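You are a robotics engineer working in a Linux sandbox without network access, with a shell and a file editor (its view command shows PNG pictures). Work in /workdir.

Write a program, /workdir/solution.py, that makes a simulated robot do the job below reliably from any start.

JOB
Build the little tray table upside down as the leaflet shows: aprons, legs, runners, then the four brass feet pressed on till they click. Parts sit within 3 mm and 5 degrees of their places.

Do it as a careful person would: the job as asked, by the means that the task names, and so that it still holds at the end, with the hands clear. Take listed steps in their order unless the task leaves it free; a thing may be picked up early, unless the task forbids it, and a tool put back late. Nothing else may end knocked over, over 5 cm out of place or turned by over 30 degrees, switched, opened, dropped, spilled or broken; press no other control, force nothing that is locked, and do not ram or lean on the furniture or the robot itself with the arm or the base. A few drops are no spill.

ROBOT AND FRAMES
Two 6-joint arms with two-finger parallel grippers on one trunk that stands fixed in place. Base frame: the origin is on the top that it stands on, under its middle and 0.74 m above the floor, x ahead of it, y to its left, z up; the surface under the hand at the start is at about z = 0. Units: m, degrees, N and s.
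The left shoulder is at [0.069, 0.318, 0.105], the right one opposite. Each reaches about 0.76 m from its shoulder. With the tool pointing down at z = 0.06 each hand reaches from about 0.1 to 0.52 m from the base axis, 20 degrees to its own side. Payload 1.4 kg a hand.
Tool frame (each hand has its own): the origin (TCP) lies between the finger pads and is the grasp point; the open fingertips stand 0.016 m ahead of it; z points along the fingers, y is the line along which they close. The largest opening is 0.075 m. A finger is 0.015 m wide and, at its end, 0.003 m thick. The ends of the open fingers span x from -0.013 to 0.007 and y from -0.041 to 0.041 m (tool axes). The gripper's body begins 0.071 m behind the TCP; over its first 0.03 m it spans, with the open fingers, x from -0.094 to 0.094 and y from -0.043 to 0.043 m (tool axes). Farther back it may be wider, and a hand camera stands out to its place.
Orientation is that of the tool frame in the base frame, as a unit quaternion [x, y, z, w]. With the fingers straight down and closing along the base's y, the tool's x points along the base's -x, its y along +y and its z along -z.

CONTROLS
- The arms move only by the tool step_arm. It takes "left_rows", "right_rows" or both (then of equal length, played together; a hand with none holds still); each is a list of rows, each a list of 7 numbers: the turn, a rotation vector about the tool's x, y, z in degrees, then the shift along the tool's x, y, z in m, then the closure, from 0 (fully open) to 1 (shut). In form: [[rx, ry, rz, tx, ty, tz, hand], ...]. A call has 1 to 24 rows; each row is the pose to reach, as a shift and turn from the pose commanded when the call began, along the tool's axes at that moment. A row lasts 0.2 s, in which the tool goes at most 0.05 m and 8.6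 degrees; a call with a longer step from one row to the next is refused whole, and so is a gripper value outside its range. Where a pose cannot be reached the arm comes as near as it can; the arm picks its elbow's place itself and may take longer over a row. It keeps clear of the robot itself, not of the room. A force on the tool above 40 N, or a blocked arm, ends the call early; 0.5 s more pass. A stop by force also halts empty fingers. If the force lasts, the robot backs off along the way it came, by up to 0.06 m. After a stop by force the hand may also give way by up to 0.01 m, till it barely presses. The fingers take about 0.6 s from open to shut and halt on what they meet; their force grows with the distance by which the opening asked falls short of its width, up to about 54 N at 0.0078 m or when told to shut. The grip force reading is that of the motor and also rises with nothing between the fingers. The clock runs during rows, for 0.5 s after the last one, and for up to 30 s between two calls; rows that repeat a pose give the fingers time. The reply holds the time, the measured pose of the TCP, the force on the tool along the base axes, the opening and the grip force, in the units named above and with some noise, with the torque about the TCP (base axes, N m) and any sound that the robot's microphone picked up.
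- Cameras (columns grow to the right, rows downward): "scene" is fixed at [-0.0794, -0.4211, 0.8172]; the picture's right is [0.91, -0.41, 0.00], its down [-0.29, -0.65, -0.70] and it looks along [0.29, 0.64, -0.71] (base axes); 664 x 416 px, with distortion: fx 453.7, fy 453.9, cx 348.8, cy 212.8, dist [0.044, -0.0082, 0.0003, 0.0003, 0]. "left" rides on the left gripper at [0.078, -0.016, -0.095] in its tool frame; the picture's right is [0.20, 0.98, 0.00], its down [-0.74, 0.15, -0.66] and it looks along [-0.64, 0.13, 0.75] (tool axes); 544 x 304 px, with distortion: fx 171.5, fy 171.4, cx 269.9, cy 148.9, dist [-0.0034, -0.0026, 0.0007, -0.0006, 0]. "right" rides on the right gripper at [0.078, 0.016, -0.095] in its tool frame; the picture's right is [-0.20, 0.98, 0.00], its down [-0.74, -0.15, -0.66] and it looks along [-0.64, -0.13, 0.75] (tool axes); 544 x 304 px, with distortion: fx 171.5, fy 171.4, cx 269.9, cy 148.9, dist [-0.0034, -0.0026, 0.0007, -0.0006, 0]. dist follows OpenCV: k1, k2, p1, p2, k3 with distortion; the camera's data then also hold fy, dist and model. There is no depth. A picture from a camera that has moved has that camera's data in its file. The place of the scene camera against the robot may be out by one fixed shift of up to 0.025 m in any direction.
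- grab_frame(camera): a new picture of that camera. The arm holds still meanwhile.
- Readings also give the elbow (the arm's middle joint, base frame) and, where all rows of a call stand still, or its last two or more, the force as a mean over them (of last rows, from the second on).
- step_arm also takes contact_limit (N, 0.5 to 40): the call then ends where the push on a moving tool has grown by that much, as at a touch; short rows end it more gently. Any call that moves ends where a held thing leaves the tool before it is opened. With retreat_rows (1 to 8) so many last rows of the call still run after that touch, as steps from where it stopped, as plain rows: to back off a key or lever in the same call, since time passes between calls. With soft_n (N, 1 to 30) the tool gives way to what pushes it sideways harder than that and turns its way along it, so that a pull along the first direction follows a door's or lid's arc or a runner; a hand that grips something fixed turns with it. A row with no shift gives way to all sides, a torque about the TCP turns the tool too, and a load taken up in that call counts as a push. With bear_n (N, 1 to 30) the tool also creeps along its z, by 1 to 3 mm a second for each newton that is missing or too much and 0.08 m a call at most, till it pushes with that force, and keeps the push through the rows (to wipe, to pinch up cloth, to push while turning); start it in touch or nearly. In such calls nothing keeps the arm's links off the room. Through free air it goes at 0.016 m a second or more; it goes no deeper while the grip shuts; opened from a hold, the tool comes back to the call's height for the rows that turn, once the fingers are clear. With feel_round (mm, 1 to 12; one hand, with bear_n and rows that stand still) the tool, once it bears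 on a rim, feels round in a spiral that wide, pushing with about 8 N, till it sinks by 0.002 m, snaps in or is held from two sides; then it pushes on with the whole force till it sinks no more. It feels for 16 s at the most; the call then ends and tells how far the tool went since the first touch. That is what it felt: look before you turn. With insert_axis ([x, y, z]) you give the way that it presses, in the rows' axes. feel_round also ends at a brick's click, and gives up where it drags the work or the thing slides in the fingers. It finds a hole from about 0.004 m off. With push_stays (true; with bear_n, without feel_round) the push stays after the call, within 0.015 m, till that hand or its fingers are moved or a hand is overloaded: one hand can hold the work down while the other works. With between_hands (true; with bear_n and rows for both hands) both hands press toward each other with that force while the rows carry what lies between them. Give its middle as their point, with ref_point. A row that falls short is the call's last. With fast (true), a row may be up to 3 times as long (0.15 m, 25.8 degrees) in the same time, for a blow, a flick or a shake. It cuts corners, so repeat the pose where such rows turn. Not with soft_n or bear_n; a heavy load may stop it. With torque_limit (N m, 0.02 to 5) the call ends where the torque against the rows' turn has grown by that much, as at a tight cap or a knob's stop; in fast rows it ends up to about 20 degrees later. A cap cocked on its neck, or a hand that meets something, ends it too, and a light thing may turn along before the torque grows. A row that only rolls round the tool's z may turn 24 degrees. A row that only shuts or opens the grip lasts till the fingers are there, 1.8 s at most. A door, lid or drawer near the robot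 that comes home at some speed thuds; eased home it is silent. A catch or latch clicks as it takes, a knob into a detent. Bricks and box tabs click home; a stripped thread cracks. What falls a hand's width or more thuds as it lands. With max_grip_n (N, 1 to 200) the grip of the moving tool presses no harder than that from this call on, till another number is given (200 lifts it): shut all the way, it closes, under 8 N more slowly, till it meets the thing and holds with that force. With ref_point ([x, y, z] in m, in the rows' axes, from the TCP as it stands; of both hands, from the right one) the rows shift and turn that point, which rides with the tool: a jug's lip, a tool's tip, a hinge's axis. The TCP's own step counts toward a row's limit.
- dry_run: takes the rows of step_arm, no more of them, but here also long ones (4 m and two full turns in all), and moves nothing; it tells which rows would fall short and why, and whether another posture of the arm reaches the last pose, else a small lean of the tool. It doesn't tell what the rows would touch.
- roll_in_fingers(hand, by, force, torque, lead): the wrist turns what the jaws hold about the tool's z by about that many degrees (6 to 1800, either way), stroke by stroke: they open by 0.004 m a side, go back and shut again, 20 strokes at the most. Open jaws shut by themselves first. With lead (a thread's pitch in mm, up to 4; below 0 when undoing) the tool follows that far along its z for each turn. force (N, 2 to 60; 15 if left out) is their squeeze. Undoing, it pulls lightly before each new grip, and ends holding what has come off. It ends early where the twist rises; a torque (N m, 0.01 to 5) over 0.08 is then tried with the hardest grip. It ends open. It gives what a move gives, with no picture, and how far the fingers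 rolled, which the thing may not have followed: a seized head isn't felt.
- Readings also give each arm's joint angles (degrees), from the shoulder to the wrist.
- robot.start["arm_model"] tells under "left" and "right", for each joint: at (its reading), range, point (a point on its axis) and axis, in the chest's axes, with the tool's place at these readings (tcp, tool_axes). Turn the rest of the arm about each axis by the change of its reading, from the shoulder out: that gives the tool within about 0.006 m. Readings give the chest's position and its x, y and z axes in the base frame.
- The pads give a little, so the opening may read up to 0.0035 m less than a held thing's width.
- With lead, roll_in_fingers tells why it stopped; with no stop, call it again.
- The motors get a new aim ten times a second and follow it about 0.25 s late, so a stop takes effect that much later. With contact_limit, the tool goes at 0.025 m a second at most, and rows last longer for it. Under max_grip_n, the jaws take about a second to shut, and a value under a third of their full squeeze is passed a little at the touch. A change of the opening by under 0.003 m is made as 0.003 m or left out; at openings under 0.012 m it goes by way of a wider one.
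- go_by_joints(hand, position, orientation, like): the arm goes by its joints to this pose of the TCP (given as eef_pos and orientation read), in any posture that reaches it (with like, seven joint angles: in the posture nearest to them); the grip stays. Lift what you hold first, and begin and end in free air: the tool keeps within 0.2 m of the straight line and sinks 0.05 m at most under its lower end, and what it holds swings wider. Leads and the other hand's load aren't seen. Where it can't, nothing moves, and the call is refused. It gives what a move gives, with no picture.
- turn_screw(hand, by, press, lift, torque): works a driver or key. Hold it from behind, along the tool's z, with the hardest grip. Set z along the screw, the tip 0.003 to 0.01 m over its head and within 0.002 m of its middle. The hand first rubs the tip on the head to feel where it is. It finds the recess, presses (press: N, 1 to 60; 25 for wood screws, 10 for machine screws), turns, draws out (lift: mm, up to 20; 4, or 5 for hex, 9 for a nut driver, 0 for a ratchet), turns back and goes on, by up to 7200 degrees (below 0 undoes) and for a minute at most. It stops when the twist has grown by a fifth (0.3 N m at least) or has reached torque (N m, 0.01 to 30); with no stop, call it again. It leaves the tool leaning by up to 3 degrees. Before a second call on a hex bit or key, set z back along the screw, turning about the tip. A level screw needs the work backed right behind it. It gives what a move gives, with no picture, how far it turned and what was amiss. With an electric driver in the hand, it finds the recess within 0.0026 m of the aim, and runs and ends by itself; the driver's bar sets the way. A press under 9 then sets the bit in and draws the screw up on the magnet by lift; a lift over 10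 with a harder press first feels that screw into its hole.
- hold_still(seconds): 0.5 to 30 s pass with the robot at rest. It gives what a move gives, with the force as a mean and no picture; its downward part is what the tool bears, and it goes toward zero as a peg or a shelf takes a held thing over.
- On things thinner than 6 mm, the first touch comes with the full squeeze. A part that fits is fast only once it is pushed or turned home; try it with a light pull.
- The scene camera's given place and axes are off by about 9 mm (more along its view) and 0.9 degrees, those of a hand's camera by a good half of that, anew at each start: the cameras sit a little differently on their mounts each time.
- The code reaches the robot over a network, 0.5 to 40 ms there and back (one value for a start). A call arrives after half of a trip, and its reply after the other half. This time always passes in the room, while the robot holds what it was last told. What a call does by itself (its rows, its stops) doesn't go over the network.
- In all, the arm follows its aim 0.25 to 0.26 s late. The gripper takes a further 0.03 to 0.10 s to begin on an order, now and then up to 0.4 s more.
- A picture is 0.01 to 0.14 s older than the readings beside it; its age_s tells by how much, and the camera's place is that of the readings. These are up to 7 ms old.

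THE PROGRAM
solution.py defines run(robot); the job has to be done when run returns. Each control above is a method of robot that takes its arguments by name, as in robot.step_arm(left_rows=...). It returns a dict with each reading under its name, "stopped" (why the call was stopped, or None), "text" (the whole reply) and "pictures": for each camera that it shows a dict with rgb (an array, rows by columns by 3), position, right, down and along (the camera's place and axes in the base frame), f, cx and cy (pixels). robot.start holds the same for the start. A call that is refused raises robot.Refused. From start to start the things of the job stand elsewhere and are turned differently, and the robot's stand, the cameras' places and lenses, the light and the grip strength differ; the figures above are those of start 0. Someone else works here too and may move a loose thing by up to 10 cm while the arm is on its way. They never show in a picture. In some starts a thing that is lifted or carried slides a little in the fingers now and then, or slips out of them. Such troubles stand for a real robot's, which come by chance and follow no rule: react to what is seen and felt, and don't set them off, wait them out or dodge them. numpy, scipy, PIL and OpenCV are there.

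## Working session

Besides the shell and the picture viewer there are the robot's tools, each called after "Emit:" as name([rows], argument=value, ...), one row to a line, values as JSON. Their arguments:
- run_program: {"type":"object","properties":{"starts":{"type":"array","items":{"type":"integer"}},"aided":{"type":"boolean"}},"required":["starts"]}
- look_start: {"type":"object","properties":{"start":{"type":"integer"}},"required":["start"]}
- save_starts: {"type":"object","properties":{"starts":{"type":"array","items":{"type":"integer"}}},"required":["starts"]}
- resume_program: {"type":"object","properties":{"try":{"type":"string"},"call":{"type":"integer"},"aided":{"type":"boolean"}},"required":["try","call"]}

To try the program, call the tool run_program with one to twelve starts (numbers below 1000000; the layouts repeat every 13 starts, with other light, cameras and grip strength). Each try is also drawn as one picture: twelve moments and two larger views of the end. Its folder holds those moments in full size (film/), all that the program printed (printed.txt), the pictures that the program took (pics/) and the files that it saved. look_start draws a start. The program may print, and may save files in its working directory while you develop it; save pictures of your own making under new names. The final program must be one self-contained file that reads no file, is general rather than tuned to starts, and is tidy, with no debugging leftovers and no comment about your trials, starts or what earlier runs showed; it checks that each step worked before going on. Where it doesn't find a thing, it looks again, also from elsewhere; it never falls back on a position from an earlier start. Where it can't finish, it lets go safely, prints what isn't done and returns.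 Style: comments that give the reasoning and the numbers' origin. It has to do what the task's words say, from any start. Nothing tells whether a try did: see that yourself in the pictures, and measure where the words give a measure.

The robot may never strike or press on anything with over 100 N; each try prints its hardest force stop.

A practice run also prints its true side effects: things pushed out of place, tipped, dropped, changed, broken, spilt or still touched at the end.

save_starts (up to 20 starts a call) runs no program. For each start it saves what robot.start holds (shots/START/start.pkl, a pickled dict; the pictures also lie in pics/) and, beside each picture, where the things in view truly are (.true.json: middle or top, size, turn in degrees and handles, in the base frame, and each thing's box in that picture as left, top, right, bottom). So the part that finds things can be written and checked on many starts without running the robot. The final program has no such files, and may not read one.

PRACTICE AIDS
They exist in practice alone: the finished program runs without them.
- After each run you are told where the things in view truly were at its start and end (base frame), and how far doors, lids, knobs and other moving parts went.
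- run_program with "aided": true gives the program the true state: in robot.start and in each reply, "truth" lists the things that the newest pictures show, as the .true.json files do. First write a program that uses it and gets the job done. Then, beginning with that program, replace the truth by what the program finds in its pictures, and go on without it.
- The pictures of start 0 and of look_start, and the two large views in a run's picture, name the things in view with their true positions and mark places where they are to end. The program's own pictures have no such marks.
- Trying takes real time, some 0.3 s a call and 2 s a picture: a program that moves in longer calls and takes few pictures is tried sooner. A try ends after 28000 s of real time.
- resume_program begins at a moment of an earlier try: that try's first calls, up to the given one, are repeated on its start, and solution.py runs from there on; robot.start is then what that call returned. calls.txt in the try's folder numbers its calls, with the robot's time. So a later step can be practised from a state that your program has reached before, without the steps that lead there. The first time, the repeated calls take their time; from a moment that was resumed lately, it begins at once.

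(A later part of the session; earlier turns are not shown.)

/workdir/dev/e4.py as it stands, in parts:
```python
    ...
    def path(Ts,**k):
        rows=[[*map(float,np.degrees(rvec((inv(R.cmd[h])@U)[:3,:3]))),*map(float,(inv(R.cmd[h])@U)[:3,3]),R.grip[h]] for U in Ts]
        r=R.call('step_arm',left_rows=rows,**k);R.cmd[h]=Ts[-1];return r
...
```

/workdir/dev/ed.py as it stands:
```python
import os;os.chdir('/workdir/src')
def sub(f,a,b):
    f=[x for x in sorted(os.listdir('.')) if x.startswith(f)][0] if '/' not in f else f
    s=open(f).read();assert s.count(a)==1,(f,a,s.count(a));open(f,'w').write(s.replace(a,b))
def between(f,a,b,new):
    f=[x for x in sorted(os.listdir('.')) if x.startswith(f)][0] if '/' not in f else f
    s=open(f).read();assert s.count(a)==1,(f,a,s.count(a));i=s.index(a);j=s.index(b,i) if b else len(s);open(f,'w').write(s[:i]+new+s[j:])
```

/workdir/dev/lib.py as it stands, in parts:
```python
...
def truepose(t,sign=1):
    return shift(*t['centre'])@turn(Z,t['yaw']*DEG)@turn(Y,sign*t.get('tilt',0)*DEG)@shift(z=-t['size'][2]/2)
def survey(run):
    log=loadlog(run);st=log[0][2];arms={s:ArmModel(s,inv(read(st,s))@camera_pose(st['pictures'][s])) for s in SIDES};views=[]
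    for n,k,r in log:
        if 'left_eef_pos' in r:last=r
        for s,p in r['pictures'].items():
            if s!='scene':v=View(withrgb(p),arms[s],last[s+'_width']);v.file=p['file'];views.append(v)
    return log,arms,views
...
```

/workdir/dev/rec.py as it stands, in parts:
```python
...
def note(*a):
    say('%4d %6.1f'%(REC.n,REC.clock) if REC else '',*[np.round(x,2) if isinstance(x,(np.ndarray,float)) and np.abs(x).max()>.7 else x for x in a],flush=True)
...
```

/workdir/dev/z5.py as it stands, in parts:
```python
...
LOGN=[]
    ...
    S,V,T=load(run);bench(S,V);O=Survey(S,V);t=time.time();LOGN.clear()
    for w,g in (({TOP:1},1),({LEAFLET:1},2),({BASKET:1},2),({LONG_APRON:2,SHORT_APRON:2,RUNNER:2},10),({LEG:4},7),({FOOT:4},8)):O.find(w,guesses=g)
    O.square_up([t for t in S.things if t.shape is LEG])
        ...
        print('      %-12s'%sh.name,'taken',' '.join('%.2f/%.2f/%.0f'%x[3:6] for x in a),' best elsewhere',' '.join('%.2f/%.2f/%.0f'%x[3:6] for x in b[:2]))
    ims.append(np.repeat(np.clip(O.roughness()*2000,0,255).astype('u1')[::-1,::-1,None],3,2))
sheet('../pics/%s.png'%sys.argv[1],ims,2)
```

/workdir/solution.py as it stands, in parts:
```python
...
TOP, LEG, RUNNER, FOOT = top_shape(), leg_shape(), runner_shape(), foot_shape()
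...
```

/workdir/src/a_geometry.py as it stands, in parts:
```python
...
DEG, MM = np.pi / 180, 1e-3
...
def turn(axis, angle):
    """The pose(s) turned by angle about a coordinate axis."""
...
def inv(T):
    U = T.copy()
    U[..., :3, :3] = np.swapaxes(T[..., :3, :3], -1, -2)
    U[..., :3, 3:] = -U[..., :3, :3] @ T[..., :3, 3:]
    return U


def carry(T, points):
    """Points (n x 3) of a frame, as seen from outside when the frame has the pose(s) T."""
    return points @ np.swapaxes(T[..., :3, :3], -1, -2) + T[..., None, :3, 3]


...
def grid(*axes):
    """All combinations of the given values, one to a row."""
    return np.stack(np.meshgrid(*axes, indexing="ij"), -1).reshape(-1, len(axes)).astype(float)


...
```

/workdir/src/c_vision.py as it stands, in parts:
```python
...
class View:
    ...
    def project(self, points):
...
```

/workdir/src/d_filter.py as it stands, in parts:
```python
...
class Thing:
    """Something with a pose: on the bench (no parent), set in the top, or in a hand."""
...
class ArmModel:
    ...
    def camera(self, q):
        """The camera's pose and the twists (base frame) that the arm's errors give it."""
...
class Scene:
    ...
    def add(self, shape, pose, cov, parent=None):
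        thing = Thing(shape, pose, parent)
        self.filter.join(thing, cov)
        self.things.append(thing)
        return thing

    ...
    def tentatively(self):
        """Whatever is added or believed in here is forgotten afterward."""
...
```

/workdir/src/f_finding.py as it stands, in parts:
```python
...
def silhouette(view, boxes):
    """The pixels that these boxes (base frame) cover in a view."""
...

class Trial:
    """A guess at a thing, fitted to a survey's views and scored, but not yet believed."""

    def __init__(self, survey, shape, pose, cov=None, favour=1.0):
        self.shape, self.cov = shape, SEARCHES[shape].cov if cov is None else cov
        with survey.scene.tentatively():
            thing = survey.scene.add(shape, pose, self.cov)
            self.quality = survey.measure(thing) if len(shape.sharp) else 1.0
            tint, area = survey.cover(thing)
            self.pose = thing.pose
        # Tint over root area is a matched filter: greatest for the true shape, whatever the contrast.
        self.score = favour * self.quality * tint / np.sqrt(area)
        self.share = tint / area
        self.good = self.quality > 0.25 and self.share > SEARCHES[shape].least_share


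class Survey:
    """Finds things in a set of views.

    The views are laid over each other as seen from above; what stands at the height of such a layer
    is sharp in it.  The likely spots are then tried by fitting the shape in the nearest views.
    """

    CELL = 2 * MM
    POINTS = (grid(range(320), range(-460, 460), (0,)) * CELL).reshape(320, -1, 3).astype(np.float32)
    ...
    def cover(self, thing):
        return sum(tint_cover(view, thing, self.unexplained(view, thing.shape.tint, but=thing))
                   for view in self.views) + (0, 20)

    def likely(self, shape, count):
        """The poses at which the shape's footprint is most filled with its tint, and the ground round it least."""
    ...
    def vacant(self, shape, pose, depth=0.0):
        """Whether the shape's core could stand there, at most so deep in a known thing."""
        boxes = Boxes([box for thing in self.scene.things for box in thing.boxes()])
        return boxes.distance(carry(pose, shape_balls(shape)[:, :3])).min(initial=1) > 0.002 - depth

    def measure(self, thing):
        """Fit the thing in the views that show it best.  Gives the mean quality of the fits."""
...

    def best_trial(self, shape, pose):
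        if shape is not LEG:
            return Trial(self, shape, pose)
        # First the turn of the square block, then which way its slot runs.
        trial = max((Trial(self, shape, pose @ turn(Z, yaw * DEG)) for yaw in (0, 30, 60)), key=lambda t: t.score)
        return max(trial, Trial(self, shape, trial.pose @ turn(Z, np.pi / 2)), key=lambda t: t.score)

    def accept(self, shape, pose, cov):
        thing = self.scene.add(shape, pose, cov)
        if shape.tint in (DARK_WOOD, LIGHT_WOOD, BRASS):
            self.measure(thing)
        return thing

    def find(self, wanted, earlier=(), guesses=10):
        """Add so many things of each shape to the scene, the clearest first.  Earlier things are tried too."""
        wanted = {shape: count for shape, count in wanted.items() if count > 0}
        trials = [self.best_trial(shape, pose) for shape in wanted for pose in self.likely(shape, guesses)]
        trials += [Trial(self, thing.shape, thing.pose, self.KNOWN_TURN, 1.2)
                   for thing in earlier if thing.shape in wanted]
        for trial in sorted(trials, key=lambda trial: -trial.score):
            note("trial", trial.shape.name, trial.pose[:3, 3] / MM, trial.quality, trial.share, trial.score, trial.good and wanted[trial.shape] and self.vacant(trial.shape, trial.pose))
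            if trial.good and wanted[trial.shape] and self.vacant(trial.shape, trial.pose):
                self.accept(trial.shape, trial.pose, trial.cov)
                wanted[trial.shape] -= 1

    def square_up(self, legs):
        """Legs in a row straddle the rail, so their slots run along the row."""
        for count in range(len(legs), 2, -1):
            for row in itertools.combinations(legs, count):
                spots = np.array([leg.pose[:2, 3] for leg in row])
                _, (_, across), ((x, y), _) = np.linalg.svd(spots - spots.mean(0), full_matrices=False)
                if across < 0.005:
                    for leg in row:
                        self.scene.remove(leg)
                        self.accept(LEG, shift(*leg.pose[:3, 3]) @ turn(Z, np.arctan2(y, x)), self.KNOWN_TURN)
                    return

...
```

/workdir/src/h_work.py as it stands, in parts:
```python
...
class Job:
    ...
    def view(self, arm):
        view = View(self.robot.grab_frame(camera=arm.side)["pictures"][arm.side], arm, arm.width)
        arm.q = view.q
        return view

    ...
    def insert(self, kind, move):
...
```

```bash
cd /workdir/dev && cat > /tmp/e.py <<'E'
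import sys;sys.path.insert(0,'/workdir/dev')
from ed import *
between('f_','def silhouette','def tint_cover','''def silhouette(view, boxes):
    """The pixels that these boxes (base frame) cover in a view."""
    covered, into, nearest = np.zeros_like(view.open), inv(view.arm.camera(view.q)[0]), 0.02
    for pose, half in boxes:
        corners = carry(into @ pose, grid((1, -1), (1, -1), (1, -1)) * half)
        ahead, behind = corners[corners[:, 2] > nearest], corners[corners[:, 2] <= nearest, None]
        cuts = behind + (ahead - behind) * (nearest - behind[..., 2:]) / (ahead - behind)[..., 2:]
        if len(ahead):
            pixels = view.project(np.vstack([ahead, *cuts]))
            cv2.fillConvexPoly(covered, cv2.convexHull((pixels * 16).astype(np.int32)), 1, shift=4)
    return covered > 0


''')
E
python3 /tmp/e.py
cat >> z5.py <<'E'
if len(sys.argv)==2:
    for x in LOGN:print(x[1],x[2].round(),'%.2f/%.2f/%.0f'%x[3:6],x[6])
    for t in T:print(t['name'],(truepose(t)[:3,3]*1e3).round() if 'size' in t else '',t.get('yaw'),t.get('tilt'))
E
(python3 z5.py 013_start13 > /tmp/a.txt 2>&1 &  python3 z5.py 013_start15 > /tmp/b.txt 2>&1; wait); cat /tmp/a.txt; grep -v "^leg\|^foot \[" /tmp/b.txt
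```

```text
013_start13 30 16 of 17
    leaflet [ 0.   0.  -0.1  0.9  4.5 -0. ]
    leg TRUE  forked leg [-3.6 -8.  -3.9] yaw -75.0
    foot TRUE  brass foot [ 3.6  1.2 -2.9] yaw 79.3
    leg TRUE  forked leg [ 4.7  1.6 -2.6] yaw 0.0
      top          taken 0.86/0.96/307  best elsewhere 
      leaflet      taken 0.64/0.59/196  best elsewhere 0.10/0.68/26
      basket       taken 1.00/0.59/230  best elsewhere 1.00/0.41/157
      long apron   taken 0.55/0.68/41 0.51/0.69/34  best elsewhere 0.05/0.27/1 0.09/0.01/0
      short apron  taken 0.50/0.64/27  best elsewhere 
      runner       taken 0.66/0.85/76 0.58/0.77/52  best elsewhere 0.06/0.43/2 0.00/0.39/0
      leg          taken 0.73/0.71/49 0.72/0.72/47 0.69/0.72/43 0.35/0.61/19  best elsewhere 0.05/0.55/1
      foot         taken 0.79/0.49/17 0.86/0.42/15 0.79/0.41/13 0.90/0.43/12  best elsewhere 
top [294. 230.  -0.] 0.86/0.96/307 True
leaflet [519. 231.  -0.] 0.64/0.59/196 True
leaflet [616. 383.   0.] 0.10/0.68/26 False
basket [ 312. -344.    0.] 1.00/0.59/230 True
basket [ 162. -342.    0.] 1.00/0.41/157 0
runner [214. -95.  12.] 0.66/0.85/76 True
runner [204. 594.  10.] 0.58/0.77/52 True
long apron [360. -62.   4.] 0.55/0.68/41 True
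long apron [405. -61.   3.] 0.51/0.69/34 True
short apron [314. -62.   4.] 0.50/0.64/27 True
short apron [ 359. -104.    5.] 0.38/0.66/23 False
short apron [ 404. -105.    3.] 0.35/0.67/19 False
short apron [358. -19.   7.] 0.37/0.64/19 False
short apron [404. -18.   5.] 0.38/0.64/16 False
runner [362. -71.   6.] 0.20/0.68/14 False
runner [408. -73.   2.] 0.22/0.63/12 False
short apron [ 214. -126.    5.] 0.14/0.86/12 False
short apron [212. 564.   4.] 0.13/0.71/8 False
long apron [ 218. -107.    3.] 0.09/0.77/8 False
long apron [ 208. -109.    4.] 0.09/0.76/8 False
short apron [ 226. -132.    4.] 0.08/0.83/7 False
long apron [206. 594.   5.] 0.09/0.69/6 False
short apron [207. -68.   4.] 0.08/0.90/6 False
runner [455. -38.  10.] 0.13/0.60/5 False
long apron [450. -30.   2.] 0.12/0.43/5 False
runner [406.  28.  12.] 0.06/0.43/2 False
long apron [  82. -820.    4.] 0.05/0.27/1 False
long apron [194. 510.   4.] 0.09/0.01/0 False
long apron [314. -44.   4.] 0.00/0.39/0 False
long apron [334. -38.   4.] 0.00/0.46/0 False
short apron [204. 632.   4.] 0.00/0.61/0 False
runner [316. -66.   8.] 0.00/0.38/0 False
runner [188.   2.   8.] 0.00/0.39/0 False
runner [214. 492.   8.] 0.00/0.39/0 False
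runner [194. 696.   8.] 0.00/0.39/0 False
leg [373. 586.   3.] 0.73/0.71/49 True
leg [372. 514.   4.] 0.72/0.72/47 True
leg [370. 514.   4.] 0.72/0.72/47 False
leg [369. 656.   3.] 0.69/0.72/43 True
leg [359. 643.   3.] 0.35/0.61/19 True
leg [362. 576.  -1.] 0.25/0.62/15 0
leg [   7. -811.    4.] 0.05/0.55/1 False
foot [198. 423.   4.] 0.79/0.49/17 True
foot [320. 563.   3.] 0.86/0.42/15 True
foot [253. 634.   4.] 0.79/0.41/13 True
foot [315. 444.   4.] 0.90/0.43/12 True
foot [453. -84.   4.] 0.10/0.01/0 False
foot [208. 546.   3.] 0.00/0.01/0 False
tray table top [295. 228.   0.] -95.0 0
long apron [360. -65.   5.] -90.0 0
short apron [458. -70.   0.] 81.0 0
foot runner [208. 590.  13.] 93.0 5
long apron [405. -65.   5.] -90.0 0
short apron [315. -65.   5.] -90.0 0
foot runner [214. -99.  13.] 106.0 0
forked leg [375. 650.   5.] -90.0 0
forked leg [375. 580.   5.] -90.0 0
forked leg [375. 510.   5.] -90.0 0
forked leg [375. 440.   5.] -90.0 0
brass foot [258. 630.   6.] -22.0 0
brass foot [325. 559.   6.] 100.0 0
brass foot [202. 420.   6.] 34.0 0
brass foot [320. 440.   6.] -120.0 0
patchwork cloth  None None
leg tray [310. 545.   1.] -90.0 0
flat bamboo basket [ 305. -345.    0.] -90.0 0
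apron tray [310. -65.   1.] -90.0 0
tray table leaflet [584. 231.   1.] -86.0 0
013_start15 29 17 of 17
    leaflet [ 0.   0.  -1.2  1.9  7.7  0. ]
    short apron TRUE  short apron [-4.   1.5  2.4] yaw -0.3
    foot TRUE  brass foot [ 3.6  0.4 -1.2] yaw 61.3
    foot TRUE  brass foot [ 3.8  1.3 -1.7] yaw 16.3
    leg TRUE  forked leg [ 3.9  0.8 -0.3] yaw 0.4
    leg TRUE  forked leg [ 3.7  1.2 -0.1] yaw 0.2
      top          taken 0.89/0.97/327  best elsewhere 
      leaflet      taken 0.60/0.55/182  best elsewhere 0.35/0.42/71
      basket       taken 1.00/0.53/150  best elsewhere 1.00/0.39/106
      long apron   taken 0.67/0.76/50 0.58/0.75/41  best elsewhere 0.25/0.50/12 0.06/0.45/3
      short apron  taken 0.73/0.77/38 0.73/0.77/38  best elsewhere 0.62/0.73/37 0.00/0.11/0
      runner       taken 0.69/0.80/73 0.61/0.70/52  best elsewhere 0.08/0.38/3 0.05/0.37/2
      leg          taken 0.69/0.73/49 0.62/0.75/43 0.73/0.68/37 0.75/0.62/30  best elsewhere 0.00/0.33/0 0.00/0.35/0
      foot         taken 0.88/0.45/16 0.85/0.44/16 0.86/0.19/6 0.81/0.33/6  best elsewhere 0.00/0.08/0 0.00/0.03/0
top [ 314. -201.   -0.] 0.89/0.97/327 True
leaflet [ 523. -100.    0.] 0.60/0.55/182 True
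leaflet [ 524. -318.    0.] 0.35/0.42/71 0
basket [ 310. -750.    0.] 1.00/0.53/150 True
basket [ 160. -752.    0.] 1.00/0.39/106 0
runner [ 161. -472.   11.] 0.69/0.80/73 True
runner [156.  20.  11.] 0.61/0.70/52 True
long apron [ 354. -462.    5.] 0.67/0.76/50 True
long apron [ 397. -462.    5.] 0.58/0.75/41 True
short apron [ 469. -457.    0.] 0.73/0.77/38 True
short apron [ 459. -456.    1.] 0.73/0.77/38 True
short apron [ 265. -462.    5.] 0.62/0.73/37 0
short apron [ 354. -420.    5.] 0.51/0.71/25 0
short apron [ 354. -504.    5.] 0.38/0.73/23 0
short apron [ 398. -419.    5.] 0.46/0.70/21 0
runner [ 393. -455.   26.] 0.31/0.71/20 0
short apron [ 397. -495.    6.] 0.36/0.72/20 0
long apron [ 409. -536.    5.] 0.25/0.50/12 False
short apron [ 138. -460.    7.] 0.15/0.78/12 False
long apron [ 181. -473.    7.] 0.09/0.71/8 False
long apron [ 157. -470.    4.] 0.09/0.67/8 False
runner [ 359. -483.   10.] 0.09/0.69/6 False
runner [ 439. -439.    4.] 0.13/0.63/6 False
short apron [ 191. -476.    4.] 0.06/0.74/5 False
runner [ 464. -446.    7.] 0.11/0.51/4 False
long apron [ 462. -451.    7.] 0.09/0.40/3 False
runner [ 268. -463.    5.] 0.08/0.38/3 False
long apron [ 265. -443.    4.] 0.06/0.45/3 False
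runner [  68. -431.    2.] 0.05/0.37/2 False
runner [  61. -866.   16.] 0.06/0.18/1 False
long apron [158.  14.   4.] 0.00/0.55/0 False
long apron [  52. -852.    4.] 0.00/0.11/0 False
long apron [ 436. -440.    4.] 0.00/0.56/0 False
short apron [  56. -852.    4.] 0.00/0.11/0 False
runner [218. 102.   8.] 0.00/0.28/0 False
tray table top [ 315. -204.    0.] -12.0 0
long apron [ 360. -465.    5.] -90.0 0
short apron [ 270. -465.    5.] -90.0 0
foot runner [162.  15.  11.] 54.0 10
long apron [ 405. -465.    5.] -90.0 0
short apron [ 475. -461.    0.] -89.0 0
foot runner [ 164. -474.   11.] 157.0 7
forked leg [367. 251.   5.] -90.0 0
forked leg [367. 181.   5.] -90.0 0
forked leg [368. 111.   5.] -90.0 0
forked leg [368.  41.   5.] -90.0 0
brass foot [404. 245.   6.] 163.0 0
brass foot [328.  93.   6.] -5.0 0
brass foot [313. 190.   6.] -62.0 0
brass foot [464.  66.   1.] 39.0 0
apron tray [ 310. -465.    1.] -90.0 0
tray table leaflet [ 592. -102.    1.] -88.0 0
```

```bash
cd /workdir/dev && cat > /tmp/e.py <<'E'
import sys;sys.path.insert(0,'/workdir/dev')
from ed import *
between('f_','class Trial:','class Survey','''class Trial:
    """A guess at a thing, fitted to a survey's views, but not yet believed."""

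    def __init__(self, survey, shape, pose, cov=None, favour=1.0):
        self.cov, self.favour = SEARCHES[shape].cov if cov is None else cov, favour
        with survey.scene.tentatively():
            self.thing = survey.scene.add(shape, pose, self.cov)
            self.quality = survey.measure(self.thing) if len(shape.sharp) else 1.0
            self.pose = self.thing.pose
        self.thing = Thing(shape, self.pose)

    def score(self, survey):
        """Tint over root area is a matched filter: greatest for the true shape, whatever the contrast."""
        tint, area = survey.cover(self.thing)
        self.share = tint / area
        good = tint > SEARCHES[self.thing.shape].least_share * area and survey.vacant(self.thing.shape, self.pose)
        return good * self.favour * self.quality * tint / np.sqrt(area)


''')
between('f_','    def best_trial(self','    def accept','''    def best_trial(self, shape, pose):
        trial = Trial(self, shape, pose)
        if shape is LEG:        # first the turn of the square block, then which way its slot runs
            trial = max(trial, *(Trial(self, shape, pose @ turn(Z, yaw * DEG)) for yaw in (30, 60)), key=clearness)
            trial = max(trial, Trial(self, shape, trial.pose @ turn(Z, np.pi / 2)), key=clearness)
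        return trial

''')
sub('f_','class Survey:','''def clearness(trial):
    return trial.quality


class Survey:''')
between('f_','    def find(self','    def square_up','''    def find(self, wanted, earlier=()):
        """Add so many things of each shape to the scene, the clearest first.  Earlier things are tried too.

        Each thing found takes its pixels out of the search, which lets fainter ones stand out in the next round.
        """
        wanted = dict(wanted)
        trials = [Trial(self, thing.shape, thing.pose, self.KNOWN_TURN, 1.2)
                  for thing in earlier if thing.shape in wanted]
        for least_quality in (0.48, 0.3):
            trials += [self.best_trial(shape, pose) for shape, count in wanted.items() if count > 0
                       for pose in self.likely(shape, 2 * count + 1)]
            while True:
                scores = {trial: trial.score(self) for trial in trials
                          if wanted[trial.thing.shape] > 0 and trial.quality > least_quality}
                best = max(scores, key=scores.get, default=None)
                if not scores.get(best):
                    break
                note("found", best.thing.shape.name, best.pose[:3, 3] / MM, best.quality, best.share, scores[best], True)
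                self.accept(best.thing.shape, best.pose, best.cov)
                wanted[best.thing.shape] -= 1

''')
E
python3 /tmp/e.py
sed -i 's/O.find(w,guesses=g)/O.find(w)/' z5.py
sed -i "s/        print('      %-12s'%sh.name,'taken'.*/        print('  ',sh.name[:5],' '.join('%.2f'%x[3] for x in a),end=';')/; s/^    ims.append(np.rep/    print();ims.append(np.rep/; s/>3.5 or/>4.5 or/" z5.py
(python3 z5.py 013_start13 013_start14 013_start15 013_start18 013_start19 013_start22 > /tmp/a.txt 2>&1 &  python3 z5.py 008_start16 008_start17 008_start20 008_start21 008_start24 008_start19 > /tmp/b.txt 2>&1; wait); cat /tmp/a.txt /tmp/b.txt
```

```text
013_start13 34 17 of 17
    leaflet [ 0.   0.   0.  -0.2  5.  -0. ]
    leg TRUE  forked leg [ 4.9  1.5 -2.5] yaw 0.0
    leg TRUE  forked leg [ 4.9  1.7 -2.4] yaw -0.6
   top 0.86;   leafl 0.64;   baske 1.00;   long  0.55 0.51;   short 0.50 0.39;   runne 0.66 0.58;   leg 0.72 0.72 0.69 0.71;   foot 0.79 0.86 0.81 0.90;
013_start14 35 16 of 17
    leaflet [ 0.   0.  -0.8  2.   5.8  0. ]
    leg TRUE  forked leg [ 5.3  1.3 -2.4] yaw 0.4
   top 0.82;   leafl 0.57;   baske 1.00;   long  0.49 0.49;   short 0.52 0.50;   runne 0.59 0.69;   leg 0.67 0.59 0.68 0.65;   foot 0.58 0.75 0.68;
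013_start15 33 17 of 17
    leaflet [ 0.   0.  -1.3  2.5  6.9  0. ]
   top 0.89;   leafl 0.60;   baske 1.00;   long  0.67 0.58;   short 0.62 0.72;   runne 0.69 0.61;   leg 0.66 0.62 0.73 0.75;   foot 0.84 0.87 0.86 0.80;
013_start18 34 16 of 17
    leaflet [ 0.   0.  -0.1  1.   4.  -0. ]
   top 0.89;   leafl 0.60;   baske 1.00;   long  0.63 0.62;   short 0.66 0.58;   runne 0.69 0.36;   leg 0.70 0.71 0.71 0.66;   foot 0.84 0.84 0.82;
013_start19 33 17 of 17
    leaflet [ 0.   0.   0.  -4.8  4.5  0. ]
   top 0.91;   leafl 0.64;   baske 1.00;   long  0.70 0.68;   short 0.68 0.63;   runne 0.75 0.64;   leg 0.68 0.74 0.72 0.74;   foot 0.86 0.80 0.88 0.45;
013_start22 41 17 of 17
    leaflet [ 0.   0.   0.3 -0.1  3.8  0. ]
    foot TRUE  brass foot [-0.2 -3.1 -9.7] yaw 53.0
   top 0.85;   leafl 0.74;   baske 1.00;   long  0.64 0.60;   short 0.66 0.55;   runne 0.61 0.77;   leg 0.72 0.74 0.69 0.75;   foot 0.77 0.77 0.80 0.35;
008_start16 39 16 of 17
    leaflet [ 0.   0.   0.  -2.4  2.7  0. ]
   top 0.84;   leafl 0.55;   baske 1.00;   long  0.53 0.44;   short 0.55 0.55;   runne 0.70 0.55;   leg 0.64 0.69 0.64 0.66;   foot 0.71 0.72 0.76;
008_start17 35 17 of 17
    leaflet [ 0.   0.   0.9 -1.7  5.2 -0. ]
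    foot TRUE  brass foot [-1.1  5.8 -2.3] yaw 76.5
    leg TRUE  forked leg [-0.7  4.  -1.9] yaw 1.8
   top 0.88;   leafl 0.62;   baske 1.00;   long  0.61 0.58;   short 0.56 0.44;   runne 0.69 0.63;   leg 0.66 0.70 0.63 0.63;   foot 0.82 0.85 0.81 0.45;
008_start20 36 16 of 17
    leaflet [ 0.   0.  -0.1  1.6  4.1 -0. ]
   top 0.90;   leafl 0.60;   baske 1.00;   long  0.64 0.57;   short 0.60;   runne 0.73 0.52;   leg 0.67 0.74 0.69 0.71;   foot 0.84 0.88 0.83 0.79;
008_start21 37 17 of 17
    leaflet [ 0.   0.   0.2 -1.2  3.4  0. ]
   top 0.86;   leafl 0.57;   baske 1.00;   long  0.57 0.56;   short 0.55 0.42;   runne 0.73 0.55;   leg 0.71 0.67 0.68 0.69;   foot 0.82 0.78 0.79 0.75;
008_start24 34 17 of 17
    leaflet [ 0.   0.   0.6 -1.5  3.7  0. ]
   top 0.86;   leafl 0.60;   baske 1.00;   long  0.57 0.57;   short 0.54 0.58;   runne 0.59 0.61;   leg 0.70 0.71 0.69 0.68;   foot 0.68 0.64 0.81 0.65;
008_start19 37 17 of 17
    leaflet [0.  0.  0.3 0.9 1.6 0. ]
   top 0.91;   leafl 0.52;   baske 1.00;   long  0.71 0.67;   short 0.68 0.64;   runne 0.79 0.64;   leg 0.69 0.68 0.71 0.72;   foot 0.84 0.71 0.84 0.65;
```

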